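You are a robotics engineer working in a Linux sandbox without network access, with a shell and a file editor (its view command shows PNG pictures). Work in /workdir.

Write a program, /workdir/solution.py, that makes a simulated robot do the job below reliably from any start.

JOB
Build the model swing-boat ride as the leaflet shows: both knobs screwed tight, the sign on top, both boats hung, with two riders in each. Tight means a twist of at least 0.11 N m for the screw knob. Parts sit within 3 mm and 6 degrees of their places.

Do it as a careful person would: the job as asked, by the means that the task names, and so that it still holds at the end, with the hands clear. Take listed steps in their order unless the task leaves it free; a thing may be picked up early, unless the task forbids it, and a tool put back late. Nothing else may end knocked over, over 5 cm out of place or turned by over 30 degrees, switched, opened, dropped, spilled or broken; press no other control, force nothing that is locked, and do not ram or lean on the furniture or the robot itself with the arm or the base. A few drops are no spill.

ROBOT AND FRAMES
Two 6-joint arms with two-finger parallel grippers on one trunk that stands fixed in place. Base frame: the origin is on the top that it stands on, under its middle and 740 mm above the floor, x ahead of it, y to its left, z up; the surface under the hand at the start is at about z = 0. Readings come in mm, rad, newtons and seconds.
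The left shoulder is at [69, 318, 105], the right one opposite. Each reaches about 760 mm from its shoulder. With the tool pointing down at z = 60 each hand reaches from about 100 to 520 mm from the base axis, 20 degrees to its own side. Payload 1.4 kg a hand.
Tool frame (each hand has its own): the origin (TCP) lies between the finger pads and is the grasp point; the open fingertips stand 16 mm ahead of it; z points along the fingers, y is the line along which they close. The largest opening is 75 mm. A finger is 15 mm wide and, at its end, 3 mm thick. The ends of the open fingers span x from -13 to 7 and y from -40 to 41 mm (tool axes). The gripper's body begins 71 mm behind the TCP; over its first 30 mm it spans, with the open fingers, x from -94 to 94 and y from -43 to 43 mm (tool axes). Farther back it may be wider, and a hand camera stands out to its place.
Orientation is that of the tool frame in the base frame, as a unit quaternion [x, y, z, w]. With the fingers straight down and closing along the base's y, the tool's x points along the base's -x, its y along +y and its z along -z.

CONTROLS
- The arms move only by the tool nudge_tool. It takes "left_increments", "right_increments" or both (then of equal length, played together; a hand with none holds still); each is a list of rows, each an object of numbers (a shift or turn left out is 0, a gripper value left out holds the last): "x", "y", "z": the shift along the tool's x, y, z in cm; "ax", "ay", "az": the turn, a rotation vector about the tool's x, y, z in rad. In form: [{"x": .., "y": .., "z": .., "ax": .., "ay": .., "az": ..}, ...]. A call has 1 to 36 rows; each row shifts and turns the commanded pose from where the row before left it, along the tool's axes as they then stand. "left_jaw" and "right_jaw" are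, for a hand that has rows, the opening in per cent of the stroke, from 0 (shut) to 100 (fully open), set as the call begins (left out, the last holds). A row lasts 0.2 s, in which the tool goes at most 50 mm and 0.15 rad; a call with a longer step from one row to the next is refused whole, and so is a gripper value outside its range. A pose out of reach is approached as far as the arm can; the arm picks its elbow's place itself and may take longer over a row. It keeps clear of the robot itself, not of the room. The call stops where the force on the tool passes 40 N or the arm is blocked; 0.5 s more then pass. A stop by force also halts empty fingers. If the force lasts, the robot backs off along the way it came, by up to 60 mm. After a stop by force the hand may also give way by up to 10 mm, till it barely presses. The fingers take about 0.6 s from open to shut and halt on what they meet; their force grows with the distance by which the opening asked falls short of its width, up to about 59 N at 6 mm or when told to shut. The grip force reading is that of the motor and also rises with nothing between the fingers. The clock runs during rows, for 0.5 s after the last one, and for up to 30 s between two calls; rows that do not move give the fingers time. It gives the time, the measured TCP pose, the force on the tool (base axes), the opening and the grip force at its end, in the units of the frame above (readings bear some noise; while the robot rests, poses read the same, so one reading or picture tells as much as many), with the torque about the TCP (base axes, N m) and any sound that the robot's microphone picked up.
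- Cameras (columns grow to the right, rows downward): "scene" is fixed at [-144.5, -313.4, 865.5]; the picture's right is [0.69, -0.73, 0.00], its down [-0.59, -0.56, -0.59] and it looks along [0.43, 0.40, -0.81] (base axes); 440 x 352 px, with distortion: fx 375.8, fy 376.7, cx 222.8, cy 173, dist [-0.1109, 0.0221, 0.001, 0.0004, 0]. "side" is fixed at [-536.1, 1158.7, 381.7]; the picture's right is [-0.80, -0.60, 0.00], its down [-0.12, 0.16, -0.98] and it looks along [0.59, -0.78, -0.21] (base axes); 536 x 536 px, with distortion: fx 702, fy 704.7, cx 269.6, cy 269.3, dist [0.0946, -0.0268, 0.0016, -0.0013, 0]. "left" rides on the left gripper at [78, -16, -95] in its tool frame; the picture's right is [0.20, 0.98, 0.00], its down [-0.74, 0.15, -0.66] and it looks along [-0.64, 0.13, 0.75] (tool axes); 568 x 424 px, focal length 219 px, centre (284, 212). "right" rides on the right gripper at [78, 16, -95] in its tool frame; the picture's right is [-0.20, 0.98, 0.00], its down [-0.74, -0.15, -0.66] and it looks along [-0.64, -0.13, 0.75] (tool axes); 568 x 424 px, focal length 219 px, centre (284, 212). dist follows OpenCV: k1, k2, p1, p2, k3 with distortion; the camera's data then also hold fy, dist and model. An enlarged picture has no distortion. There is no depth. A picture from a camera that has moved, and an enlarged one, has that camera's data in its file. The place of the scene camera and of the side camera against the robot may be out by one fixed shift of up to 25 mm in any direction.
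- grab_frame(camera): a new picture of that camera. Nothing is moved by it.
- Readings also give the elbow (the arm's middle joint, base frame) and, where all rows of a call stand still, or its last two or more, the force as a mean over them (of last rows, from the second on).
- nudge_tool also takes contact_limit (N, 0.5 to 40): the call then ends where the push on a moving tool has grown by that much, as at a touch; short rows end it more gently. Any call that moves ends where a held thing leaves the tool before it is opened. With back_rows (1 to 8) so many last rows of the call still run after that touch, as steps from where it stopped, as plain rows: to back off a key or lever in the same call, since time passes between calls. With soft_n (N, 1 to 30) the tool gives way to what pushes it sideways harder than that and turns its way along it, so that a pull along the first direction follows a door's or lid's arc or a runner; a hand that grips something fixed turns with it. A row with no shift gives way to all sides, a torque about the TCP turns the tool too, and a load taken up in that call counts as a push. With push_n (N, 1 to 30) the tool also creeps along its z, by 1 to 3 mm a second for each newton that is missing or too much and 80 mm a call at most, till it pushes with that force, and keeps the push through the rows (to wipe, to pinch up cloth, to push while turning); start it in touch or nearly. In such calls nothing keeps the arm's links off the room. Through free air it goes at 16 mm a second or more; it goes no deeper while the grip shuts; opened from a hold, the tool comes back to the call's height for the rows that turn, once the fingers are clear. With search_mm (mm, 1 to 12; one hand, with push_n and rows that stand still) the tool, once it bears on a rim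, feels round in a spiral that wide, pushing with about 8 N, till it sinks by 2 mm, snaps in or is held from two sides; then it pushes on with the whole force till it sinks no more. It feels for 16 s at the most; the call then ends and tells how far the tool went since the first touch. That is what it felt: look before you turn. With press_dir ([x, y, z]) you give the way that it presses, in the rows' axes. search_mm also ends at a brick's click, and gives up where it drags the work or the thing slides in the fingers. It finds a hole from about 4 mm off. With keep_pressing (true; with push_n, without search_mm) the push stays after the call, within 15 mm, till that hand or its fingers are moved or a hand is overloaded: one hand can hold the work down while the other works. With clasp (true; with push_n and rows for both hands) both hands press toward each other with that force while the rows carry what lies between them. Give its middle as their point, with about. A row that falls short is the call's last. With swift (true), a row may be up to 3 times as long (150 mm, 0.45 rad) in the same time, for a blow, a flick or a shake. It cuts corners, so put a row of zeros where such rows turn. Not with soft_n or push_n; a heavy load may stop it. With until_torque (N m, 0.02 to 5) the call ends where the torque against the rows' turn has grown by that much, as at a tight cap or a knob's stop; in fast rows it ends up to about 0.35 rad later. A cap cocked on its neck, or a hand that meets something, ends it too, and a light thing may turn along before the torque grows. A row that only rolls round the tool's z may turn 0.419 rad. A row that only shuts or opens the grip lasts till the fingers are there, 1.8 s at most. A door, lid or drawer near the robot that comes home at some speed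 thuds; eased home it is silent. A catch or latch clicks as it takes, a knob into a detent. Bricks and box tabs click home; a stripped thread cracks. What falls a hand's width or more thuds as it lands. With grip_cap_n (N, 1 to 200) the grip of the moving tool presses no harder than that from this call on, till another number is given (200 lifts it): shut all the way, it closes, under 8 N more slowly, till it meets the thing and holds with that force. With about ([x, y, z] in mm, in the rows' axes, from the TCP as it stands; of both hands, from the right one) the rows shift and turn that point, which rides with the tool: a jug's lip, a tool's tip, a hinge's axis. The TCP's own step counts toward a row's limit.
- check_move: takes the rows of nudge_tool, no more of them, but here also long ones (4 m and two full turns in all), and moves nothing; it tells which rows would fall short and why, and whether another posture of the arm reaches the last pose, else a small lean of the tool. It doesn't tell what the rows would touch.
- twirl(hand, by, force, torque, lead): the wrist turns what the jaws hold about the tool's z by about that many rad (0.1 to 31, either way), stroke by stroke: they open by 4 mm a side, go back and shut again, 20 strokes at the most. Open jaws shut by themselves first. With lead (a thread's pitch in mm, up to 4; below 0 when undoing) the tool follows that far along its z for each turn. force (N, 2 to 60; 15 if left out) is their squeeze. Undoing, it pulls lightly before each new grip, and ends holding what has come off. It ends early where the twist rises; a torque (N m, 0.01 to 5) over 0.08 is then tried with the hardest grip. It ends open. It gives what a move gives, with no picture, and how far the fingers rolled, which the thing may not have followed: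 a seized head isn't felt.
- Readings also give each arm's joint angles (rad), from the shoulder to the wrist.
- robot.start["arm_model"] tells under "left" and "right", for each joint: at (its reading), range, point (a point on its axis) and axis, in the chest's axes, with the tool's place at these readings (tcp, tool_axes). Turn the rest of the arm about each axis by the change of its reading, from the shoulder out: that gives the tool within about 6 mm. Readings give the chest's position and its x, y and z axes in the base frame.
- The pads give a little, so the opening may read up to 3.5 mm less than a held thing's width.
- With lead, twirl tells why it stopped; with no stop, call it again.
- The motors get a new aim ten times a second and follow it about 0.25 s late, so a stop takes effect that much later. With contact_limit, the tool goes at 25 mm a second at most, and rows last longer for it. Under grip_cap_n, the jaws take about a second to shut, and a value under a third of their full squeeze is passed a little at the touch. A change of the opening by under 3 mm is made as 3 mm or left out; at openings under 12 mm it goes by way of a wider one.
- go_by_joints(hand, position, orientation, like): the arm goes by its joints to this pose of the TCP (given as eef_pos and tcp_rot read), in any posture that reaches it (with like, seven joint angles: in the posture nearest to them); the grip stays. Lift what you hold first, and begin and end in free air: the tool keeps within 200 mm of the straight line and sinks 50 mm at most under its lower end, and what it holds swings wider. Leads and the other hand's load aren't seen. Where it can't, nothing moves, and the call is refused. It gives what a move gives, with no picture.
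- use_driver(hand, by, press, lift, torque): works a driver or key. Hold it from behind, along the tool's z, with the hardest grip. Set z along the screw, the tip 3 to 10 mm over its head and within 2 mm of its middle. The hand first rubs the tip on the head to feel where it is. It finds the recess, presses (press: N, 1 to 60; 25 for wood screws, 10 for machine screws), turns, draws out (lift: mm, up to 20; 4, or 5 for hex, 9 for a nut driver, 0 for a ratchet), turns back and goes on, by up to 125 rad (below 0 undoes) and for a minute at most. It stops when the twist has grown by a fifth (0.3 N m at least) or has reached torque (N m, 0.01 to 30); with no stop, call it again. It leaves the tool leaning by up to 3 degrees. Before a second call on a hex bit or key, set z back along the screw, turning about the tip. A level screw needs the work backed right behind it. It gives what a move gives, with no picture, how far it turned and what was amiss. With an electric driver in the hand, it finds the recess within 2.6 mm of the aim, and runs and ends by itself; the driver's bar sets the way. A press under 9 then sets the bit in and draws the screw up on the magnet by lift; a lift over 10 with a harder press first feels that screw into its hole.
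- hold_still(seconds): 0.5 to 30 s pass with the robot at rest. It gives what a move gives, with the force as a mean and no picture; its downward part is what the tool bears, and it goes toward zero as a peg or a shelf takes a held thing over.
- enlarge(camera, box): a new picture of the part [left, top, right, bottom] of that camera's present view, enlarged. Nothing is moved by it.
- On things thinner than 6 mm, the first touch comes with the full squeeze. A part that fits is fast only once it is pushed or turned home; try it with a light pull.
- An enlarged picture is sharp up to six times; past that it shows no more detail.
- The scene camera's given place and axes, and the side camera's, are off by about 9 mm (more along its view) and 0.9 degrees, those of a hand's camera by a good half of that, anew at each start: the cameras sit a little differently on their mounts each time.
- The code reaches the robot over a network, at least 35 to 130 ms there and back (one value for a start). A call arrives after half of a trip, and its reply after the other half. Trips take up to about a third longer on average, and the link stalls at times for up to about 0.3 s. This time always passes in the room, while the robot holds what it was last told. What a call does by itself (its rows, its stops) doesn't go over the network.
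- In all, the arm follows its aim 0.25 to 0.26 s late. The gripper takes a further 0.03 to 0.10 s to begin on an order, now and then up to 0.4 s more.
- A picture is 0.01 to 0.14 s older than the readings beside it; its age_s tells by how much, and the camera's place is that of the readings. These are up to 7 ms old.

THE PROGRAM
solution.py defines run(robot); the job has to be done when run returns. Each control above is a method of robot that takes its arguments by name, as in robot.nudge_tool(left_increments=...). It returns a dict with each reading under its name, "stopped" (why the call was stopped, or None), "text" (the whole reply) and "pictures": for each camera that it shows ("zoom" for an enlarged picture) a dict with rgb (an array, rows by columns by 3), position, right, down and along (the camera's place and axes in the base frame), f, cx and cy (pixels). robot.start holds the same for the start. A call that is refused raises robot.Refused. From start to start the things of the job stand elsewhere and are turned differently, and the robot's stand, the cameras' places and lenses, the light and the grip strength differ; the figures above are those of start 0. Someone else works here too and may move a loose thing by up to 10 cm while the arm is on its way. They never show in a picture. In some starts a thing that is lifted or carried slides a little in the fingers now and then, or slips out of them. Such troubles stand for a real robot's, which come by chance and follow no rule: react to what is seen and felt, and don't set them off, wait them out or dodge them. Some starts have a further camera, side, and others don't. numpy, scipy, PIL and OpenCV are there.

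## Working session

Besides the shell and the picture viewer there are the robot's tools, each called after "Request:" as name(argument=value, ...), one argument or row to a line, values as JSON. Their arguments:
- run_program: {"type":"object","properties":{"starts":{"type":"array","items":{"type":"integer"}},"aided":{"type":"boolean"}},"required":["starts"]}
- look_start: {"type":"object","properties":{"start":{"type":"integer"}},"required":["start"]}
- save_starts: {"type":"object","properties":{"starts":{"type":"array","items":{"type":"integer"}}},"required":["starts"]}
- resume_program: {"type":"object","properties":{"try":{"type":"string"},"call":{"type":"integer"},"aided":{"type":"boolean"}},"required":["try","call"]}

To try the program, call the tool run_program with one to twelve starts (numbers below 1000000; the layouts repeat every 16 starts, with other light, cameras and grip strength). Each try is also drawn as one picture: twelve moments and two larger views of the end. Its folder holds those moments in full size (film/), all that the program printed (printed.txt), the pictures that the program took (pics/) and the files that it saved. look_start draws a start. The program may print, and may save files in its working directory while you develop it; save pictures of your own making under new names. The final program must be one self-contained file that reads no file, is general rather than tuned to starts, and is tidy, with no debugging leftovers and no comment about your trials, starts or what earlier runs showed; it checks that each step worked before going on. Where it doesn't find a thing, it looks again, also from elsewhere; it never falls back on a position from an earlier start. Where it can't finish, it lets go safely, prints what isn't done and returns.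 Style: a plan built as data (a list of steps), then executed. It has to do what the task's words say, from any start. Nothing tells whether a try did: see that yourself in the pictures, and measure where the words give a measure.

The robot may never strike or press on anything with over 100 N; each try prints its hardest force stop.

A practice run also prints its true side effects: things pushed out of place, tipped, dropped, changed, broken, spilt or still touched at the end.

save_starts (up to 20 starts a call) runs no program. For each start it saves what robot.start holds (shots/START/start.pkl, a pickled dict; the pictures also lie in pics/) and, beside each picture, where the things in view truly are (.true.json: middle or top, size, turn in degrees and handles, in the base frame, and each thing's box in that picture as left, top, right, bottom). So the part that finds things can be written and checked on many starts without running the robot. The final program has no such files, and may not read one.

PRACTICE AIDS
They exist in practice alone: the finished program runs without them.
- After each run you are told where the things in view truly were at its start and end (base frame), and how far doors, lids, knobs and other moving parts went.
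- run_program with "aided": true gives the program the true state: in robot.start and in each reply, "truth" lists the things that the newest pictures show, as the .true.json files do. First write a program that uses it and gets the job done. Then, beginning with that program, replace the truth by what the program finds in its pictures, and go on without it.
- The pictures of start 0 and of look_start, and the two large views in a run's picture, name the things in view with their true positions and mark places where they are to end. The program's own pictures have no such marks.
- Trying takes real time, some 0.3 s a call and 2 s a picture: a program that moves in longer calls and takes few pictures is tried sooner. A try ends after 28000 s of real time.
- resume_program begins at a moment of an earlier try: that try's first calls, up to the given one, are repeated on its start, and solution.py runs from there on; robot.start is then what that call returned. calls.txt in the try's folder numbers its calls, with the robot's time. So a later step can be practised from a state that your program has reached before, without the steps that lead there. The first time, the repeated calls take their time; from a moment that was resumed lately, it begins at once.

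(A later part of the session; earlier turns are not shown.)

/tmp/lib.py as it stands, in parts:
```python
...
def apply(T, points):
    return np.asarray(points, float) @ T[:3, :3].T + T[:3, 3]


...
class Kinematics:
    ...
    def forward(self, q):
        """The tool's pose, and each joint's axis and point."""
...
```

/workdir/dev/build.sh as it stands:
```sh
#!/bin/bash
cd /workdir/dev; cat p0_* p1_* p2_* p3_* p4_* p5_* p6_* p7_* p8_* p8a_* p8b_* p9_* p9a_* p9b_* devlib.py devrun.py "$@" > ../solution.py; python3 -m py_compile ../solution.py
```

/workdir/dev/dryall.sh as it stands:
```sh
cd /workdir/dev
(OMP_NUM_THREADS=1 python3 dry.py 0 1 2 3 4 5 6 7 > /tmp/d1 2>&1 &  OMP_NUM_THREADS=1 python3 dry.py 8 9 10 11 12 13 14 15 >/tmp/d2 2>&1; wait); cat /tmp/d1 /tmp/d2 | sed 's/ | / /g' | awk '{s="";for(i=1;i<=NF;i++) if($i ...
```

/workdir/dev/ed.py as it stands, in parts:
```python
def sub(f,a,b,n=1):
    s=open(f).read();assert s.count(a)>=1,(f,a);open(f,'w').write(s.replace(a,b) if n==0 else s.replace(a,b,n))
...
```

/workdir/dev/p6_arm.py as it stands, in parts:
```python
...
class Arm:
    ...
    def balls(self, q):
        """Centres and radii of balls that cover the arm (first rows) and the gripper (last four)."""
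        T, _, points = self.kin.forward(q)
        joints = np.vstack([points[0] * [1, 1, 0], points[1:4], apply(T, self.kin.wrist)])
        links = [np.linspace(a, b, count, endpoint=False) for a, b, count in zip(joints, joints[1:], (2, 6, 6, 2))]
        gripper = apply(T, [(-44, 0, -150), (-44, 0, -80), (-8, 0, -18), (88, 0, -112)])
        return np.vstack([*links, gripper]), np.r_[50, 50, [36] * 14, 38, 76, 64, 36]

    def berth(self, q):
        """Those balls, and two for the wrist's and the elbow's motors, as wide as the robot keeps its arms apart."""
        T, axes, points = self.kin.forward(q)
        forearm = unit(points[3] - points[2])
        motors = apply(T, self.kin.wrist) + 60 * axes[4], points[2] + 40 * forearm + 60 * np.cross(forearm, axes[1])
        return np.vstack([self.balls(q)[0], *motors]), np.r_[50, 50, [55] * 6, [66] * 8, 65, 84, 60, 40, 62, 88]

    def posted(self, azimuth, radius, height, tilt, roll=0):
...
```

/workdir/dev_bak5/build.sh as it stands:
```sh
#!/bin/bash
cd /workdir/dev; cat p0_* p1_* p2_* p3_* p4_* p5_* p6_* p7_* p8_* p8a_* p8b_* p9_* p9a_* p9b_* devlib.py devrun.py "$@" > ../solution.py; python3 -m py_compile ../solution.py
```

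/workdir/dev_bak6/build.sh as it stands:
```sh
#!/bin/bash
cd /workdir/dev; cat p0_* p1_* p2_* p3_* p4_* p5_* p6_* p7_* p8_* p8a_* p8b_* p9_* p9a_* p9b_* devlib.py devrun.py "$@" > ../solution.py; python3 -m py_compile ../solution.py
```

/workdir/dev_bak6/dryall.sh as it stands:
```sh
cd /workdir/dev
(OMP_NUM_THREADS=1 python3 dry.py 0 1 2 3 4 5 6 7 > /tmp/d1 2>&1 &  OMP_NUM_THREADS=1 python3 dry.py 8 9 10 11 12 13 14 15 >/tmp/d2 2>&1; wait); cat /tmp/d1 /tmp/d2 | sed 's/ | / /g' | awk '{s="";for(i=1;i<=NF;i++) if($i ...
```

```bash
cd /workdir/dev; cat p9a_build.py p9b_run.py
```

```text
# ---------------------------------------------------------------- fitting the parts

class Fitter(Handler):
    """Each routine begins with the part held over its place and ends with the fingers open round it."""

    def offset(self, thing, place, point=(0, 0, 0)):
        """How far a point of a thing is from where it belongs, in the place's axes."""
        return apply(inverse(place()) @ thing.pose, point) - point

    def best_ways(self, arm, liking, poses):
        """Sorts ways by how well they are liked and by the room that these poses of the held thing leave the hand."""
        space = self.space(arm, [arm.held])
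        merits = {way: space.merit([T @ inverse(arm.held.local) for T in poses(way)], [arm.width] * 2, 0.4) for way in liking}
        return sorted((way for way in liking if merits[way] is not None), key=lambda way: -merits[way] - liking[way])

    def tuck(self, arm, place, half, depth, tilt, roll):
        """Feeds a tenon into its slot: a tilted corner finds the slot's walls, then the part is set upright."""
        def at(along, across, height, part=1.0, way=None):
            u, w = np.array(way or best)[:, None] * half[2]
            corner = half[0] * u + half[1] * w - depth * Z
            leaning = turn(np.cross(Z, u * tilt + w * roll) * np.radians(part))
            return place() @ pose(corner + along * u + across * w + (depth + height) * Z, leaning) @ shift(*-corner)

        thing, (length, width) = arm.held, half[2]
        corners = dict.fromkeys(itertools.product(SIDES, SIDES), 0)
        best, *_ = self.best_ways(arm, corners, lambda way: [at(-5, -3, 4, way=way), at(3, 2.5, -4.5, way=way)]) or corners
        corner = half[0] * best[0] * length + half[1] * best[1] * width - depth * Z
        sunk = lambda: depth - self.offset(thing, place, corner)[2]
        overshoot = lambda: abs(self.offset(thing, place, corner) @ width)
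        for dip in (2.0, 2.8, 1.2, 3.4, 2.2, 1.5):
            self.carry(arm, at(-5, -3, 4))
            self.watch(place()[:3, 3], half[0] + 22, 0.3)
            self.settle(arm, at(-5, -3, 2.5), corner, (1.3, 1.3, 0.6))
            self.lean_to(arm, at(-5, -3, -dip), at(-3, 3.5, -dip - 0.5), at(3, 2.5, -4.5), pace=1.5)
            if sunk() > 1 + overshoot() / 2:
                self.lean_to(arm, at(3, 0.5, -5, 0), at(2, 0, -9, 0))
                if sunk() < 6.5 and overshoot() < 3.5:
                    self.stir(arm, at(1.5, 0, -9, 0), 0.5, 1.5, 1.8)
            if sunk() > 5.5:
                self.lean_to(arm, place())
                self.stir(arm, place(), 1.5, 1, 1)
                self.watch(place()[:3, 3], half[0] + 22, 1)
                if self.offset(thing, place)[2] < 2.5:
                    return self.let_go(arm, self.base, place(), spread(1, 1, 1.5, 1, 1, 1))
            self.glide(arm, shift(z=max(0.0, sunk()) + 4) @ arm.pose, 3, False)
        raise Setback(f"the {thing.kind} does not go into its slot")

    def fit_frame(self, arm, place, _):
        self.tuck(arm, place, (30, 6, (Y, X)), TENON_DEPTH, 6, 7)

    def fit_sign(self, arm, place, _):
        self.tuck(arm, place, (12, 3, (X, Y)), TAB_DEPTH, 9, 9)

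    def fit_beam(self, arm, place, base):
        """Lowers the beam's two holes over the frames' studs."""
        at = lambda height: place() @ shift(z=height)
        height = lambda: self.offset(arm.held, place)[2]
        for _ in range(6):
            self.carry(arm, at(26))
            self.watch(place()[:3, 3], 110, 0.3)
            self.settle(arm, at(23.5), np.zeros(3), (0.8, 1.2, 0.3))
            self.lean_to(arm, at(16), pace=1.5)
            if height() > 18.3:
                self.stir(arm, at(16), 0, 2, 1)
            if height() < 18.3:
                self.lean_to(arm, at(0))
                self.stir(arm, at(0), 1.5, 1, 0.5)
                self.watch(place()[:3, 3], 110, 1)
                if height() < 2.5:
                    return self.let_go(arm, base, place(), spread(1, 1, 1.5, 1, 1, 1))
            self.glide(arm, shift(z=26 - height()) @ arm.pose, 3, False)
        raise Setback("the beam does not go over the studs")

    def fit_knob(self, arm, place, base):
        """Sets the knob on its stud, where the thread takes it up."""
        at = lambda height: place() @ shift(z=height)
        knob = arm.held
        for _ in range(8):
            self.carry(arm, at(12))
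            self.watch(place()[:3, 3] + 10 * Z, 28)
            self.settle(arm, at(11), np.zeros(3), (0.4, 1, 5), 8)
            self.lean_to(arm, at(8), pace=1)
            self.stir(arm, at(7.5), 2.5, 0.8, 0)
            self.watch(place()[:3, 3] + 10 * Z, 28, 0.2)
            height = self.offset(knob, place)[2]
            if height < 7.6:
                return self.let_go(arm, base, at(height), spread(0.5, 0.5, 0.5, 0.3, 0.3))
        raise Setback("the knob does not take the thread")

    def fit_boat(self, arm, place, base):
        """Brings the hook in over the bar from behind and lowers it between the collars."""
        for behind, above, pace in ((28, 17, 10), (0, 16, 5)):
            self.carry(arm, place() @ shift(0, behind, above), pace)
            self.watch(apply(place(), PIVOT * Z), 45)
            self.settle(arm, place() @ shift(0, behind, above), PIVOT * Z, (1.5, 2, 2))
        self.hang(arm, place)

    def hang(self, arm, place):
        self.settle(arm, place() @ shift(z=4), PIVOT * Z, (0.7, 1.5, 1.5))
        self.lean_to(arm, place() @ shift(z=-0.7))
        self.watch(apply(place(), PIVOT * Z), 45, 0.3)
        boat = arm.held
        self.let_go(arm, self.base, place() @ shift(self.offset(boat, place, PIVOT * Z)[0]), spread(1, 0.5, 0.5, 0, 0.5, 1))
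        self.swung(boat)

    def swung(self, boat, amount=1.0):
        boat.loosen(spread(0.3, 0.1, 0.1, 3, 0.7, 1) * amount, boat.pose @ shift(z=PIVOT))

    def fit_rider(self, arm, place, boat):
        """Slips the tilted rider's low edge into the seat and sets it upright; the hanging boat follows."""
        def at(way, ahead, height, part=1.0):
            leaning = spin(Z, way[0]) @ shift(ahead, 0, SEAT_DEPTH + height) @ spin(Y, way[1] * part)
            return place() @ leaning @ shift(-RIDER_RADIUS) @ spin(Z, -way[0])

        rider, seat = arm.held, lambda: apply(place(), SEAT_DEPTH * Z)
        outward = unit((place()[:3, 3] - boat.pose[:3, 3]) * [1, 1, 0])
        liking = {(azimuth, tilt): tilt / 12 + 0.5 * outward @ (place() @ spin(Z, azimuth))[:3, 0]
                  for azimuth in range(0, 360, 20) for tilt in (11, 14, 17)}
        ways = self.best_ways(arm, liking, lambda way: [at(way, 4, 5), at(way, 10, -3.5)])
        for way, dip in zip(ways, (1.5, 1.5, 2.3, 0.8, 1.5)):
            self.carry(arm, at(way, 4.5, 5), 10)
            self.post([arm.pose, at(way, 9.5, -7, 0) @ inverse(rider.local)], seat(), 15)
            self.swung(boat)
            self.watch(seat(), 30)
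            self.settle(arm, at(way, 4.5, 2.2), apply(spin(Z, way[0]), RIDER_RADIUS * X), (0.6, 0.8, 5), 6)
            self.lean_to(arm, at(way, 5, -dip), at(way, 10, -dip - 2), pace=1.5)
            self.lean_to(arm, at(way, 10, -4.5, 0.5), at(way, 9.5, -7, 0), pace=1.5)
            for shaken in (0.3, 1):
                self.swung(boat, 2)
                self.watch(seat(), 30, shaken)
                off = self.offset(rider, place)
                if off[2] < SEAT_DEPTH - 4.2 and np.linalg.norm(off[:2]) < 2.3:
                    self.let_go(arm, boat, place(), spread(0.7, 0.7, 3, 1.5, 1.5))
                    return self.swung(boat, 2)
            self.glide(arm, shift(z=SEAT_DEPTH - off[2] + 5) @ arm.pose, 3, False)
            rider.loosen(SLID * 0.6, arm.pose)
        raise Setback("the rider does not go into its seat")


class Screwing:
    """Turns a knob down its stud stroke by stroke, with a grip so light that it slips once the knob is seated.

    A firm grip then turns it on till the base begins to follow on the table, which takes some 0.24 N m,
    or till the soft wrist lags so far behind its aim that the twist is as great.
    """
    LIGHT_GRIP, STEP, LAG_LIMIT = 15, 5, 1.9

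    def __init__(self, hands, arm, knob, place):
        self.hands, self.arm, self.knob, self.place = hands, arm, knob, place
        self.grip, self.first, self.last = self.widest_sweep()
        self.angle = self.first

    def widest_sweep(self):
        """The grip that can turn the knob the farthest at a time, with the first and last angle of a stroke."""
        place, (hold,), sweeps = self.place(), HOLDS["knob"], []
        ends = self.hands.ends(self.arm, self.knob, [place, place @ shift(z=hold.hover)])
        for _, azimuth, tilt in ends:
            keys = [(hold, (azimuth - turned) % 360, tilt) for turned in range(0, 131, 10)]
            merits = [ends[key] for key in itertools.takewhile(ends.__contains__, keys)]
            sweeps.append((len(merits) + min(merits) + np.mean(merits) - abs(tilt - 15) / 15, azimuth, tilt, len(merits) - 1))
        _, azimuth, tilt, steps = max(sweeps, default=(0, 0, 0, 0))
        if steps < 3:
            raise Setback("the hand has no room to turn the knob")
        return Grip(hold, 0, tilt), azimuth, azimuth - 10 * steps

    @property
    def height(self):
        return apply(inverse(self.place()), self.knob.pose[:3, 3])[2]

    def at(self, angle, up=0.0):
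        return self.place() @ shift(z=self.height + up) @ spin(Z, angle) @ self.grip.pose

    def sweep(self, end, gripping):
        """Turns the hand about the knob's axis; gives how far (degrees) it stays behind."""
        angles = np.linspace(self.angle, end, int(abs(end - self.angle) / 13) + 2)[1:]
        up = gap(self.at(self.angle), self.arm.pose)[2] - 2 if gripping else 0
        postures = [self.arm.joints_near(self.at(angle, up)) for angle in angles]
        self.angle = end
        self.hands.follow(self.arm, postures, 26, not gripping)
        return np.degrees(gap(self.at(end), self.arm.pose)[5])

    def aim(self, up=0.0):
        """Sees how high the knob stands, and centres the open fingers on it."""
        hands, arm = self.hands, self.arm
        self.knob.put(hands.base, self.place() @ shift(z=self.height), spread(0.4, 0.4, 0.4, 0.3, 0.3))
        hands.base.loosen(STANDING * 0.5)
        hands.look([arm], self.place()[:3, 3] + 10 * Z, 28)
        if np.linalg.norm(gap(arm.pose, self.at(self.angle, up))[:3]) > 1.5:
            hands.glide(arm, self.at(self.angle, up))

    def facing(self):
        """Sees how the base is turned (rad)."""
        self.hands.base.loosen(spread(1, 1, 0.05, 0.02, 0.02, 3), self.place())
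        self.hands.study([self.hands.view(arm) for arm in self.hands.arms])
        return np.radians(heading(self.place()))

    @contextlib.contextmanager
    def stroke(self, force):
        """Within this, the fingers hold the knob at the beginning of a stroke."""
        hands, arm = self.hands, self.arm
        if self.angle != self.first:
            self.sweep(self.first, False)
        self.aim()
        try:
            hands.jaw(arm, 0, force)
            if arm.width < self.grip.width - 4:
                raise Setback("the knob is not on its stud")
            yield
        finally:
            hands.send(arm, [arm.q])
            hands.jaw(arm, self.grip.release)

    def resists(self):
        """Turns in short steps; tells whether the knob is tight before the stroke ends."""
        lags, facing = [0, 0], self.facing()
        while self.angle > self.last:
            lags = lags[-2:] + [self.sweep(self.angle - self.STEP, True)]
            before, facing = facing, self.facing()
            if np.median(lags) > self.LAG_LIMIT or np.degrees(wrap(before - facing)) > 0.4 * self.STEP:
                return True
        return False

    def run(self):
        hands, arm, hover = self.hands, self.arm, self.grip.hover
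        poses = [self.at(angle, up) for angle in range(self.last, self.first + 1, 10) for up in (0, hover)]
        hands.make_way(arm, poses)
        hands.jaw(arm, self.grip.release)
        hands.travel(arm, self.at(self.angle, hover))
        hands.post(poses, self.place()[:3, 3], 60)
        hands.check(arm, hands.base, hands.base.pose)
        for up in (hover / 2, 0):
            self.aim(up)
        for _ in range(0, int(360 * self.height / PITCH), self.first - self.last):
            with self.stroke(self.LIGHT_GRIP):
                self.sweep(self.last, True)
        if self.height > 2:
            raise Setback("the knob does not go down its thread")
        for _ in range(0, 720, self.first - self.last):
            with self.stroke(FULL_GRIP):
                if self.resists():
                    break
        else:
            raise Setback("the knob does not get tight")
        self.knob.put(hands.base, self.place(), spread(0.3, 0.3, 0.15, 0.2, 0.2))
        hands.glide(arm, self.at(self.angle, hover))


# ---------------------------------------------------------------- the plan

# Kind: the shifts from its place that the part passes (the last is where it is brought first),
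# the height over its origin and the radius of the spot where it meets the model, and its play when it is let go.
Way = collections.namedtuple("Way", "stations height radius play", defaults=[(0, 0, 0)])
WAYS = {
    "frame": Way([(0, 0, 0), (0, 0, 30)], 0, 52),
    "beam": Way([(0, 0, 0), (0, 0, 33)], 0, 115),
    "knob": Way([(0, 0, 0), (0, 0, 22)], 5, 30, (0, 0, 6.5)),
    "sign": Way([(0, 0, 0), (0, 0, 23)], 5, 40),
    "boat": Way([(0, 0, 0), (0, 0, 17), (0, 35, 17), (0, 70, 17)], PIVOT, 45, (4.5, 0, 0)),
    "rider": Way([(0, 0, SEAT_DEPTH - 6), (0, 0, SEAT_DEPTH + 15)], SEAT_DEPTH, 30),
}
Step = collections.namedtuple("Step", "action name kind place on", defaults=(None, None, "base"))
KNOBS = {"right knob": shift(SLOT_X, 0, BEAM_AXIS + BEAM_HALF), "left knob": shift(-SLOT_X, 0, BEAM_AXIS + BEAM_HALF)}
BOATS = {"right boat": shift(HANGER_X, 0, BEAM_AXIS - PIVOT), "left boat": shift(-HANGER_X, 0, BEAM_AXIS - PIVOT)}
PLAN = [
    Step("rise", "hands"),
    Step("survey", "kit"),
    Step("face", "base"),
    Step("mount", "right A-frame", "frame", shift(SLOT_X, 0, BASE_TOP)),
    Step("mount", "left A-frame", "frame", shift(-SLOT_X, 0, BASE_TOP)),
    Step("mount", "cross beam", "beam", shift(z=BEAM_AXIS)),
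    *(Step(action, knob, "knob", place) for knob, place in KNOBS.items() for action in ("mount", "tighten")),
    Step("mount", "sign", "sign", shift(z=BEAM_AXIS + BEAM_HALF)),
    *(Step("mount", boat, "boat", place) for boat, place in BOATS.items()),
    *(Step("mount", f"{seat} rider of the {boat}", "rider", shift(0, side * SEAT_Y, DECK - SEAT_DEPTH), boat)
      for boat in BOATS for seat, side in (("far", 1), ("near", -1))),
    *(Step("centre", boat, "boat", place) for boat, place in BOATS.items()),
]
ATTEMPTS = 8


class Builder(Fitter):
    """Carries out the plan's steps."""

    def __init__(self, robot):
        super().__init__(robot)
        self.fitted = {"base": self.base}

    def awkwardness(self, T):
        """How ill a pose of the base suits the left arm, which needs it at half its reach and turned aslant."""
        out = T[:2, 3] - self.left.kin.points[0, :2]
        aslant = np.degrees(wrap(np.radians(heading(T) + 90) - np.arctan2(out[1], out[0])))
        return ((np.linalg.norm(out) - 278) / 35) ** 2 + ((aslant - 59) / 6) ** 2

    def face(self, _):
        """Slides the base round on the table till the left hand can get at every place on it."""
        arm, base = self.left, self.base
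        for _ in range(3):
            start = base.pose
            cost = lambda T: self.awkwardness(T) + np.linalg.norm(gap(start, T) * [1, 1, 0, 0, 0, 40]) / 70
            others = [(body.shape, body.pose) for body in self.things() if body is not base] + self.fixtures[1:]
            clearance = lambda T: min(apart(*other, base.shape, T, 20) for other in others)
            least = min(5.0, clearance(start))
            goals = sorted((shift(*spot, 0) @ start @ spin(Z, turned)
                            for spot in grid(8, [(-96, 97)] * 2) for turned in range(-60, 101, 4)), key=cost)
            for goal in itertools.takewhile(lambda T: cost(T) < cost(start) - 0.5, goals):
                if clearance(goal) > 12 and all(clearance(between(start, goal, k / 5)) >= least for k in range(1, 5)):
                    grip = self.best_grip(base, "base", [between(start, goal, k / 3) for k in range(4)])
                    if grip:
                        self.drag(grip, goal)
                        break
            else:
                return

    def best_grip(self, thing, kind, poses):
        """The grip that leaves the open left hand the most room with the thing at all these poses; None if none does."""
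        space, rated = self.space(self.left, [thing], True), {}
        for grip in grips_for(HOLDS[kind]):
            passed = [shift(z=grip.hover) @ poses[0], *poses]
            merit = space.merit([T @ grip.pose for T in passed], [grip.opening] * len(passed), 1.0)
            if merit is not None:
                rated[grip] = merit + grip.merit
        return max(rated, key=rated.get, default=None)

    def drag(self, grip, goal):
        arm, base = self.left, self.base
        self.make_way(arm, [goal @ grip.pose])
        self.grasp(arm, base, grip)
        self.lean_to(arm, *(shift(z=1) @ between(base.pose, goal, k / 8) for k in range(1, 9)), pace=10)
        self.let_go(arm, None, upright(base.pose, 0), spread(4, 4, 0.05, 0.02, 0.02, 4))
        arm.forget(0.3)
        self.look([arm], apply(base.pose, grip.point), 40)
        self.glide(arm, shift(z=grip.hover) @ base.pose @ grip.pose)
        base.loosen(STANDING * 2)
        self.scan(self.view(arm))

    def mount(self, step):
        """Fetches a part, fits it, and sees that it sits in its place."""
        arm, parent, way = self.left, self.fitted[step.on], WAYS[step.kind]
        stations = lambda: [parent.pose @ step.place @ shift(*offset) for offset in way.stations]
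        spot = lambda: apply(parent.pose @ step.place, way.height * Z)
        if not arm.held:
            self.fetch(step.kind, stations())
        thing, turned = arm.held, self.turned(arm, stations())
        place = lambda: parent.pose @ step.place @ turned
        poses = [T @ turned @ inverse(thing.local) for T in stations()]
        self.make_way(arm, poses)
        self.travel(arm, poses[-1])
        self.post(poses, spot(), way.radius)
        thing.loosen(SLID, arm.pose)
        if parent.kind == "boat":
            self.swung(parent)
        self.check(arm, self.base, self.base.pose)
        self.watch(spot(), way.radius + 15, slide=SLID)
        getattr(self, "fit_" + step.kind)(arm, place, parent)
        self.withdraw(arm)
        self.accept(thing, place, way)
        self.fitted[step.name] = thing

    def accept(self, thing, place, way):
        """Looks at a part that has been let go; unless it sits right, it counts as loose again."""
        point, play = way.height * Z, np.array(way.play)
        for shaken in (0.3, 2):
            match = self.watch(apply(place(), point), way.radius + 25, shaken).get(thing, 0)
            off = self.offset(thing, place, point)
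            within = np.clip(off, -play, play)
            if match > SEEN and np.linalg.norm(off - within) < 2.8:
                if thing.kind != "boat":
                    thing.put(thing.parent, place() @ shift(*within), spread(0.3, 0.3, 0.15, 0.2, 0.2, 0.3))
                return
            self.scan(self.view(self.left))
            thing.loosen(spread(1, 1, 1, 1, 1, 1))
        thing.put(None, thing.pose, spread(1, 1, 1, 1, 1, 1))
        thing.found = match > SEEN
        raise Setback(f"the {thing.kind} does not sit in its place")

    def tighten(self, step):
        Screwing(self, self.left, self.fitted[step.name], lambda: self.base.pose @ step.place).run()

    def centre(self, step):
        """Sees that a boat hangs midway between its collars, and sets it there if not."""
        arm, boat = self.left, self.fitted[step.name]
        place = lambda: self.base.pose @ step.place
        pivot = lambda: apply(place(), PIVOT * Z)
        if not arm.held:
            self.post([arm.pose], pivot(), 45)
            self.swung(boat)
            boat.loosen(spread(x=2))
            self.watch(pivot(), 70, 0.3)
            if abs(self.offset(boat, place, boat.shape.middle)[0]) < 1.8:
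                return
            grip = self.best_grip(boat, "hung boat", [boat.pose, place()])
            if grip is None:
                raise Setback("the hand has no room at the hook")
            self.grasp(arm, boat, grip)
        self.post([arm.pose], pivot(), 45)
        self.watch(pivot(), 45)
        self.hang(arm, place)
        self.withdraw(arm)
        self.watch(pivot(), 70, 0.3)
        if abs(self.offset(boat, place, boat.shape.middle)[0]) > 2.2:
            raise Setback("the boat does not stay midway between its collars")

    def recover(self, keep):
        """Gets the hands clear after a setback; only the left one may keep what it holds, and only if told to."""
        with contextlib.suppress(Setback):
            if not self.right.held:
                self.make_way(self.left, [self.left.pose])
        for arm in self.arms:
            with contextlib.suppress(Setback):
                thing = arm.held
                if thing is self.base or thing and arm.width < arm.grip.width - 4.5:
                    self.let_go(arm, None, upright(thing.pose, 0), STANDING * 4)
                    thing.found = thing is self.base
                if self.space(arm).room(arm.q, arm.width, 10) < 10:
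                    self.withdraw(arm)
                if arm.held and not (keep and arm is self.left):
                    self.put_down(arm)

    def execute(self, plan):
        """Gives the steps that are not done."""
        for index, step in enumerate(plan):
            for attempt in range(ATTEMPTS):
                try:
                    if self.surveyed and self.missing() and not self.left.held:
                        self.search(8)
                    getattr(self, step.action)(step)
                    break
                except Setback as setback:
                    print(f"{step.action} {step.name}: {setback}")
                    self.recover(attempt % 3 != 1 and step.kind != "rider")
            else:
                return plan[index:]
        return []

    def finish(self):
        """Leaves the hands empty and clear of the model, and lets the boats come to rest."""
        for arm in self.arms:
            with contextlib.suppress(Setback):
                if arm.held:
                    self.abandon(arm)
                self.park(arm)
        self.robot.hold_still(seconds=5)


def run(robot):
    builder = Builder(robot)
    undone = builder.execute(PLAN)
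    builder.finish()
    print("Not done: " + ", ".join(f"{step.action} {step.name}" for step in undone) if undone else "The ride is built.")
```

```bash
cd /workdir/dev; cp -r /workdir/dev /workdir/dev_bak7; cat > /tmp/e.py <<'EOF'
from ed import *
sub('p6_arm.py','''        T, _, points = self.kin.forward(q)
        joints = np.vstack([points[0] * [1, 1, 0], points[1:4], apply(T, self.kin.wrist)])
        links = [np.linspace(a, b, count, endpoint=False) for a, b, count in zip(joints, joints[1:], (2, 6, 6, 2))]
        gripper = apply(T, [(-44, 0, -150), (-44, 0, -80), (-8, 0, -18), (88, 0, -112)])
        return np.vstack([*links, gripper]), np.r_[50, 50, [36] * 14, 38, 76, 64, 36]''',
'''        T, axes, points = self.kin.forward(q)
        joints = np.vstack([points[0] * [1, 1, 0], points[1:4], apply(T, self.kin.wrist)])
        links = [np.linspace(a, b, count, endpoint=False) for a, b, count in zip(joints, joints[1:], (2, 6, 6, 2))]
        gripper = apply(T, [(-44, 0, -150), (-44, 0, -80), (-8, 0, -18), (88, 0, -112)])
        return np.vstack([*links, joints[-1] - 65 * axes[4], gripper]), np.r_[50, 50, [36] * 15, 38, 76, 64, 36]''')
sub('p6_arm.py','[55] * 6, [66] * 8, 65, 84','[55] * 6, [66] * 8, 42, 65, 84')
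EOF
PYTHONPATH=. python3 /tmp/e.py; cat ed.py; time bash dryall.sh
```

```text
def sub(f,a,b,n=1):
    s=open(f).read();assert s.count(a)>=1,(f,a);open(f,'w').write(s.replace(a,b) if n==0 else s.replace(a,b,n))
def cut(f,a,b,new):
    s=open(f).read();i=s.index(a);j=s.index(b,i+1) if b else len(s);open(f,'w').write(s[:i]+new+s[j:])
 0 (305, 35) (287, 48) moved 19 13 sw120t40 sw100t40 Lboa/t40 Lboa/t65 Lrid/t0 Lrid/t-5 Lrid/t-5 Rrid/t0 Lrid/t-10 512 45
 1 (216, 17) (224, 44) moved 10 25 sw110t35 sw70t35 Lboa/t40 Lboa/t35 Lrid/t0 Lrid/t-5 Lrid/t0 Lrid/t-10 486 37
 2 (355, 40) (296, 48) moved 73 1 sw120t45 sw100t35 Lboa/t65 Rboa/t20 Lboa/t50 Lrid/t-5 Rrid/t0 Lrid/t-5 Rrid/t0 Lrid/t0 Rrid/t0 Lrid/t-5 604 44
 3 (293, 25) (278, 48) moved 16 21 sw120t40 sw90t30 Lboa/t40 Lboa/t65 Lrid/t0 Lrid/t-5 Lrid/t-5 Lrid/t-15 492 38
 4 (254, 29) (268, 48) moved 16 21 sw120t40 sw90t30 Lboa/t40 Lboa/t60 Lrid/t0 Lrid/t-5 Lrid/t-5 Lrid/t-15 483 35
 5 (239, 0) (272, 47) moved 35 45 sw120t40 sw90t30 Lboa/t35 Lboa/t40 Lrid/t0 Lrid/t-5 Lrid/t0 Lrid/t-10 479 34
 6 (245, 17) (271, 48) moved 28 29 sw120t40 sw90t30 Lboa/t50 Rboa/t25 Lboa/t35 Lrid/t0 Lrid/t-5 Lrid/t-15 Rrid/t0 Lrid/t-10 550 36
 7 (248, 25) (264, 48) moved 17 21 sw120t40 sw90t30 Lboa/t40 Lboa/t45 Lrid/t0 Lrid/t-5 Lrid/t0 Lrid/t-10 479 34
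 8 (208, 35) (259, 46) moved 64 21 sw120t40 sw90t40 Lboa/t35 Lboa/t60 Lrid/t0 Lrid/t-5 Lrid/t-5 Lrid/t-10 481 40
 9 (265, 34) (275, 47) moved 10 13 sw120t40 sw90t30 Lboa/t45 Lboa/t65 Lrid/t0 Lrid/t-5 Lrid/t-5 Rrid/t0 Lrid/t-10 516 36
 10 (266, 23) (267, 48) moved 15 21 sw120t40 sw90t30 Lboa/t40 Lboa/t40 Lrid/t0 Lrid/t-5 Lrid/t0 Lrid/t-5 479 33
 11 (266, 7) (272, 46) moved 11 41 sw110t35 sw90t30 Lboa/t35 Lboa/t40 Lrid/t0 Lrid/t-5 Lrid/t0 Lrid/t-10 485 30
 12 (314, 25) (281, 48) moved 34 21 sw120t40 sw90t30 Lboa/t50 Rboa/t20 Lboa/t20 Lrid/t0 Lrid/t-5 Lrid/t-10 Rrid/t0 Lrid/t-5 556 34
 13 (228, -2) (250, 45) moved 24 49 sw110t35 sw80t30 Lboa/t35 Lboa/t45 Lrid/t0 Lrid/t-5 Lrid/t0 Lrid/t-10 479 35
 14 (291, 29) (283, 47) moved 8 17 sw120t45 sw90t25 Lboa/t35 Lboa/t60 Lrid/t0 Lrid/t-5 Lrid/t-5 Lrid/t-10 483 34
 15 (304, 73) (287, 47) moved 18 -27 sw120t45 sw90t25 Lboa/t65 Rboa/t20 Lboa/t50 Lrid/t-5 Rrid/t0 Lrid/t-5 Rrid/t0 Lrid/t0 Rrid/t0 Lrid/t-5 604 44
real	5m3.759s
user	9m37.288s
sys	0m0.438s
```

```bash
cd /workdir/dev; cat x27.py; echo ----; cat x18.py; echo ----; cat devrun.py; echo ---; cat devlib.py | head -80; ./build.sh x27.py
```

```text
def run(robot):
    B=restore(robot,'/workdir/runs/053_start220/ck_679_11.pkl')
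    for a in B.arms: a.read(robot.start);a.command=a.aim=a.q
    b=min(B.things('boat'),key=lambda b:np.linalg.norm(b.pose[:2,3]-[392,-92]));b.found=False;B.robot.n=700
    F=B.fixtures[-1];B.fixtures[-1]=Shape([box((0,100),(-180,600),(0,300),'')],spacing=100),F[1]
    print(len(B.execute(PLAN[11:13])))
----
def run(robot):
    S=Spy(robot);B=Dev(S);go(B)
----

def true_rel(B,thing):
    """truth of the nearest thing of this kind in the true base's frame"""
    name=next(k for k,v in NAMES.items() if v[0]==thing.kind);tr=B.robot.truth or []
    bs=[t for t in tr if t['name']=='ride base']
    if not bs: return ''
    Bt=shift(*bs[0]['centre'][:2])@spin(Z,bs[0]['yaw'])
    if abs(wrap(np.radians(heading(Bt)-heading(B.base.pose))))>1.6: Bt=Bt@spin(Z,180)
    want=apply(inverse(B.base.pose)@thing.pose,thing.shape.middle)
    c=[(apply(inverse(Bt),t['centre']),t) for t in tr if t['name']==name]
    if not c: return ''
    p,t=min(c,key=lambda x:np.linalg.norm(x[0]-want));return f"true-est {(p-want).round(1)} tilt {t.get('tilt')}"
class Dev(Builder):
    SNAP=True
    def study(s,pictures,extra=()):
        m=super().study(pictures,extra);s.m=m;h=s.left.held or s.right.held
        s.last=pictures;s.last_scene=[s.world.scene(p.camera.pose) for p in pictures]
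        if s.SNAP and len(pictures)>=1: snap(s,None,'l')
        note('   ',s.robot.n,' '.join(f'{b.kind[:3]}{"*"*(b is h)}{v*100:.0f}' for b,v in m.items() if b.kind!='finger'),true_rel(s,h) if h and h is not s.base else '')
        s.last=s.last_scene=None
        return m
    def regain(s,arm):
        try: super().regain(arm)
        finally: print('   regain at',s.robot.n,true_rel(s,arm.held));note('  REGAIN',s.robot.n,true_rel(s,arm.held))
    def offset(s,thing,place,point=(0,0,0)):
        o=super().offset(thing,place,point);note('      off',s.robot.n,o.round(1));return o
    def best_ways(s,*a):
        w=super().best_ways(*a);note('  ways',len(w),w[:5]);return w
    def grasp(s,arm,thing,grip):
        note('  grasp',s.robot.n,arm.name,thing.kind,thing.pose[:3,3].round(),grip.azimuth,grip.tilt,grip.width);super().grasp(arm,thing,grip);note('  width',arm.width)
    def adopt(s,picture,body,guess,least,anew=True):
        r=super().adopt(picture,body,guess,least,anew)
        if s.surveyed:
            note('   adopt',s.robot.n,body.kind,guess[:3,3].round(),round(lean(guess)),r,apply(body.pose,body.shape.middle).round(),round(lean(body.pose)),true_rel(s,body) if r else '')
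            if r: s.last=[picture];s.last_scene=[s.world.scene(picture.camera.pose)];snap(s,None,'a');s.last=s.last_scene=None
        return r
    def relay(s,thing,ends):
        f=fallen(thing)
        if f: checkpoint(s,'su')
        r=super().relay(thing,ends)
        if f: print('   relay of fallen',s.robot.n,r,true_rel(s,thing))
        return r
    def accept(s,thing,place,way):
        try: super().accept(thing,place,way)
        finally: note('  accept',s.robot.n,round(s.m.get(thing,0),2),true_rel(s,thing))
    def centre(s,st):
        try: super().centre(st)
        finally: note('  centre',s.robot.n,true_rel(s,s.fitted[st.name]))
    def execute(s,plan):
        for k,st in enumerate(plan):
            note('STEP',st.name,s.robot.n,round(time.time()-T0));left=super().execute([st])
            if left: return plan[k:]
            s.done=getattr(s,'done',0)+1;s.m=None;checkpoint(s,str(s.done))
        return []
    def recover(s,keep): print('   recover at',s.robot.n);note('  RECOVER',s.robot.n);super().recover(keep)
T0=time.time()
def go(B,upto=99):
    left=B.execute(PLAN[getattr(B,'done',0):upto])
    B.finish();B.robot.grab_frame(camera='scene')
    print('LEFT' if left else 'DONE',left and left[0].name,B.robot.n,'calls',round(time.time()-T0),'s')
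---


# ================= dev
import pickle,sys,types,os,time
np.set_printoptions(precision=2,suppress=True,linewidth=200)
NAMES={'ride base':('base',0),'a-frame':('frame',20),'cross beam':('beam',34),'swing boat':('boat',20),'rider doll':('rider',20),'ride sign':('sign',20),'screw knob':('knob',20),'frame board':('board',0),'boat board':('board',0)}
class Spy:
    Refused=None;log=None
    def __init__(s,r,n=0): s.r=r;s.n=n;s.start=r.start;s.Refused=r.Refused;s.truth=r.start.get('truth');s.last=s.start0=r.start
    def __getattr__(s,k):
        f=getattr(s.r,k)
        def g(**kw):
            s.n+=1;r=f(**kw)
            if s.log is not None: s.log.append((k,kw,r))
            if r.get('truth'): s.truth=r['truth']
            if 'time' in r: s.last=r
            for key in r:
                if 'sound' in key or 'reach' in key or 'heard' in key: print('   #',s.n,key,r[key])
            if r.get('stopped'): print('   #',s.n,'STOPPED',r['stopped'])
            return r
        return g
def _mod():
    m=sys.modules.get(__name__) or types.ModuleType(__name__)
    for k,v in list(globals().items()):
        if isinstance(v,type) and v.__module__==__name__: setattr(m,k,v)
    sys.modules[__name__]=m
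def checkpoint(B,tag):
    _mod();r=B.robot;B.robot=None;last=getattr(B,'last',None);B.last=None;B.last_scene=None
    pickle.dump((B,r.n),open(f'ck_{r.n}_{tag}.pkl','wb'));B.robot=r;B.last=last
def restore(robot,path):
    _mod();B,n=pickle.load(open(path,'rb'));B.robot=Spy(robot,n);B.__class__=Dev
    return B
def overlay(pic,scene,scale=1):
    im=(pic.rgb*255).clip(0,255).astype(np.uint8).copy()
    for sh,T in scene:
        P=apply(T,sh.points[outline(pic,sh,T,scene,300)[0]])
        for q in pic.project(P): cv2.circle(im,tuple((q*16).round().clip(-1e6,1e6).astype(int).tolist()),10,(0,255,255) if sh.solids[0].colour!='green' else (255,0,255),-1,cv2.LINE_AA,4)
    return im
def snap(B,arm,tag,pictures=None):
    for k,p in enumerate(B.last): cv2.imwrite(f'd{B.robot.n:04d}_{k}_{tag}.jpg',overlay(p,B.last_scene[k])[...,::-1],[1,70])
def fmt(e): return f'{e[:3]} {np.degrees(e[3:])}'
def mt(m): return ' '.join(f'{b.kind}:{v:.2f}' for b,v in m.items())
def truth(B,name): return [(t['centre'],t.get('yaw'),t.get('tilt')) for t in B.robot.truth if t['name']==name]
def true_things(st):
    tr={t['name']:t for t in st};T=lambda t:shift(*t['centre'][:2])@spin(Z,t['yaw']);FB,BB=T(tr['frame board']),T(tr['boat board'])
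    L=[('board',FB),('board',BB),('base',T(tr['ride base']))]+[('frame',FB@shift(x,75,20)) for x in(70,-30)]+[('knob',FB@shift(x,-40,20)) for x in(70,-30)]+[('beam',FB@shift(0,-110,34))]
    return L+[('boat',BB@shift(x,70,20)) for x in(-70,30)]+[('rider',BB@shift(x,-100,20)) for x in(-85,-30,25,80)]+[('sign',BB@shift(0,-35,20))]
def aligned(B,TT):
    if not B.things('base'): return TT
    P=B.things('base')[0].pose;T=[T for k,T in TT if k=='base'][0]
    if abs(wrap(np.radians(heading(P)-heading(T))))>1.6: P=P@spin(Z,180)
    return [(k,P@inverse(T)@x) for k,x in TT]
def err(kind,P,TT):
    T=min((T for k,T in TT if k==kind),key=lambda T:np.linalg.norm(T[:3,3]-P[:3,3]));a=heading(P)-heading(T)
    return '(%d,%d)'%(round(np.linalg.norm(T[:3,3]-P[:3,3])),0 if kind in('knob','rider') else round((a+180)%360-180 if kind=='boat' else (a+90)%180-90))
def note(*a): open('notes.txt','a').write(' '.join(map(str,a))+'\n')
def rel(thing,G): return fmt(gap(np.eye(4),inverse(G)@thing.pose))
def peek(B,arm,point,radius,tag):
    B.last=[B.zoom(arm.name,point,radius)];B.last_scene=[B.world.scene(arm.camera.pose)];snap(B,arm,tag)
def side(B,point,half=45,cam='side'):
    d=B.robot.start0['pictures'][cam];p=apply(inverse(camera_pose(d)),point);c=p[:2]/p[2]*d['f']+[d['cx'],d['cy']]
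    r=B.robot.enlarge(camera=cam,box=[int(v) for v in np.r_[c-half,c+half]]);cv2.imwrite(f'd{B.robot.n:04d}_1_{cam}.jpg',r['pictures']['zoom']['rgb'][...,::-1])
```

```bash
cd /workdir/dev; cat i2.py; (OMP_NUM_THREADS=1 timeout 550 python3 i2.py 3 10 > /tmp/i2a 2>&1 & OMP_NUM_THREADS=1 timeout 550 python3 i2.py 12 10 > /tmp/i2b 2>&1; wait); cut -c1-200 /tmp/i2a /tmp/i2b
```

```text
# random lying boats, dry
src=open('/workdir/dev/dry.py').read();exec(src[:src.index("if __name__")])
n=int(sys.argv[1]);B=Dry(n)
for st in PLAN[2:11]: getattr(B,st.action)(st)
saved=B.world.save();rng=np.random.default_rng(n);qs=[a.joints_for(a.parked) for a in B.arms]
F=B.fixtures[-1];real=shift(20)@F[1];B.fixtures[-1]=F[0],shift(float(os.environ.get('FX',0)))@F[1]
only=[int(a) for a in sys.argv[3:]]
for k in range(int(sys.argv[2])):
    B.world.restore(saved);B.log=[]
    for a,q in zip(B.arms,qs): a.q=a.command=a.aim=q;a.held=None
    b=max(B.things('boat'),key=lambda b:b.pose[1,3])
    while 1:
        c=rng.uniform([300,-280],[500,220]);T=shift(*c)@spin(Z,rng.uniform(0,360))@shift(-60)@LYING@spin(Z,180*rng.integers(2))
        f=B.floor(apply(T,b.shape.corners)[:,:2]);T=shift(z=f[:4].max()+.5)@T
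        if all(apart(o.shape,o.pose,b.shape,T,5)>-1 for o in B.things() if o is not b) and np.ptp(f[:12])==0 and apart(F[0],real,b.shape,T,5)>0: break
    if only and k not in only: continue
    b.put(None,T,spread());t0=time.time();r=True
    try: B.mount(PLAN[11]);B.mount(PLAN[12])
    except Setback as e: r=str(e)
    print(n,k,c.round(),round(np.degrees(np.arctan2(T[1,2],T[0,2]))),round(T[2,3]),r,' '.join(x for x in B.log if 'boa' in x or '!' in x),round(time.time()-t0),flush=True)
3 0 [ 317. -162.] -72 38 True Rboa/t-40[ 298. -105.] Lboa/t35[340. -40.] Lboa/t65[ 400. -145.] 14
3 1 [319. -63.] 172 38 True Rboa/t-20[378. -71.] Lboa/t35[380. -40.] Lboa/t65[ 400. -145.] 15
3 2 [379. -40.] 53 38 True Lboa/t-30[342. -88.] Lboa/t35[160.  60.] Lboa/t65[ 400. -145.] 26
3 3 [421. 205.] -77 18 True Lboa/t0[408. 264.] Rboa/t40[156. 127.] Lboa/t65[ 400. -145.] Rboa/t25[180. 120.] Lboa/t30[340. -40.] 47
3 4 [311. -95.] 31 38 True Rboa/t0[ 259. -126.] Rboa/t40[156. 127.] Lboa/t65[ 320. -280.] Lboa/t65[ 400. -145.] 63
3 5 [ 339. -173.] -51 38 True Rboa/t-20[ 301. -127.] Lboa/t65[ 400. -145.] Rboa/t25[360. -40.] Lboa/t35[ 320. -100.] 32
3 6 [405.  -3.] 71 38 True Lboa/t40[385. -59.] Lboa/t35[180. 120.] Lboa/t65[ 400. -145.] 23
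3 7 [449. 194.] -57 18 True Lboa/t20[416. 244.] Rboa/t40[156. 127.] Lboa/t65[ 320. -280.] Lboa/t65[ 400. -145.] 41
3 8 [321. -59.] 140 38 True Rboa/t40[367. -97.] Lboa/t35[160.  60.] Lboa/t65[ 400. -145.] 22
3 9 [ 408. -276.] 23 18 True Rboa/t0[ 352. -299.] Rboa/t40[156. 127.] Lboa/t65[ 400. -145.] Lboa/t65[ 320. -280.] 41
12 0 [323. 168.] -51 40 no hand can take the boat Rboa/t20[ 400. -187.] Lboa/t25[160.  -0.] 5
12 1 [ 314. -175.] 68 38 True Rboa/t-10[ 291. -230.] Rboa/t20[ 400. -187.] Lboa/t25[160.  -0.] Rboa/t25[160. 180.] Lboa/t20[160.  -0.] 13
12 2 [421. -51.] 69 38 True Lboa/t40[ 400. -107.] Lboa/t35[160. 180.] Rboa/t20[ 400. -187.] Lboa/t20[160.  -0.] 10
12 3 [432. 216.] 68 18 True Lboa/t-10[410. 161.] Lboa/t45[ 400. -100.] Rboa/t20[ 400. -187.] Lboa/t20[160.  -0.] 8
12 4 [ 325. -107.] -77 38 True Rboa/t40[311. -48.] Lboa/t35[160. 180.] Rboa/t20[ 400. -187.] Lboa/t20[160.  -0.] 15
12 5 [ 311. -212.] -63 38 True Rboa/t-40[ 284. -158.] Lboa/t25[160.   0.] Rboa/t20[ 400. -187.] Lboa/t20[160.  -0.] 5
12 6 [449. 122.] -60 18 True Rboa/t40[419. 174.] Rboa/t0[ 327. -360.] Rboa/t40[ 427. -330.] Lboa/t35[160. 180.] Rboa/t20[ 400. -187.] Lboa/t20[160.  -0.] 83
12 7 [ 400. -129.] -166 38 True Rboa/t40[ 458. -114.] Lboa/t35[160. 180.] Rboa/t20[ 400. -187.] Lboa/t20[160.  -0.] 15
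12 8 [321. 184.] 77 40 True Lboa/t-30[307. 125.] Lboa/t35[ 160. -100.] Rboa/t20[ 400. -187.] Lboa/t20[160.  -0.] 9
12 9 [449. 187.] 99 18 True Lboa/t-20[459. 128.] Lboa/t40[380. -80.] Rboa/t20[ 400. -187.] Lboa/t20[160.  -0.] 5
```

Request:
resume_program(
  try="053_start220",
  call=700,
  aided=true,
)

```text
start 220: the program ran to its end; ended at 1693 s after 244 calls; force stops 0; side effects: none; picture: runs/061_start220/film.png
truly, at the start (base frame, mm): ride base middle [329.0, 139.0, 11.0], turned -96.0 degrees; a-frame middle [392.0, 474.0, 91.0], turned -81.0 degrees; a-frame middle [406.0, 376.0, 91.0], turned -81.0 degrees; cross beam middle [213.0, 417.0, 34.0], turned -81.0 degrees; swing boat middle [397.0, -86.0, 88.0], turned -89.0 degrees; swing boat middle [399.0, -186.0, 88.0], turned -89.0 degrees; rider doll middle [227.0, -75.0, 39.0], turned -89.0 degrees; rider doll middle [228.0, -130.0, 39.0], turned -89.0 degrees; rider doll middle [229.0, -185.0, 39.0], turned -89.0 degrees; rider doll middle [231.0, -240.0, 39.0], turned -89.0 degrees; ride sign middle [294.0, -158.0, 33.0], turned -89.0 degrees; screw knob middle [278.0, 457.0, 34.0], turned -81.0 degrees; screw knob middle [293.0, 359.0, 34.0], turned -81.0 degrees; boat board middle [329.0, -158.0, 10.0], turned -89.0 degrees; frame board middle [322.0, 434.0, 14.0], turned -81.0 degrees; swing-boat ride leaflet middle [598.0, 91.0, 133.0], turned -92.0 degrees
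truly, at the end (base frame, mm): ride base middle [314.0, 154.0, 11.0], turned -78.0 degrees; a-frame middle [293.0, 251.0, 93.0], turned 102.0 degrees; a-frame middle [334.0, 57.0, 93.0], turned -78.0 degrees; cross beam middle [314.0, 154.0, 163.0], turned 102.0 degrees; swing boat middle [304.0, 203.0, 124.0], turned -78.0 degrees; swing boat middle [323.0, 106.0, 124.0], turned -78.0 degrees; rider doll middle [227.0, -75.0, 39.0], turned -89.0 degrees; rider doll middle [228.0, -130.0, 39.0], turned -89.0 degrees; rider doll middle [229.0, -185.0, 39.0], turned -89.0 degrees; rider doll middle [230.0, -240.0, 39.0], turned -89.0 degrees; ride sign middle [313.0, 154.0, 181.0], turned -78.0 degrees; screw knob middle [293.0, 251.0, 183.0], turned 160.0 degrees; screw knob middle [334.0, 57.0, 183.0], turned 67.0 degrees; boat board middle [328.0, -158.0, 10.0], turned -89.0 degrees; swing-boat ride leaflet middle [599.0, 91.0, 133.0], turned -91.0 degrees; frame board middle [322.0, 434.0, 14.0], turned -81.0 degrees
   relay of fallen 743 True true-est [-1.9 -0.7 -0.4] tilt 96
   relay of fallen 768 True true-est [-2.1 -0.9 -0.3] tilt 0
   # 862 STOPPED stopped in row 5 (right hand): the held thing left the tool; the commanded pose is now the measured one
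mount left boat: the right arm stopped: stopped in row 5 (right hand): the held thing left the tool; the commanded pose is now the measured one
   recover at 862
   relay of fallen 897 True true-est [-0.6 -0.1  0.1] tilt 0
0
```

```bash
cd /workdir/dev; ./build.sh x18.py
```

```text
(no output)
```

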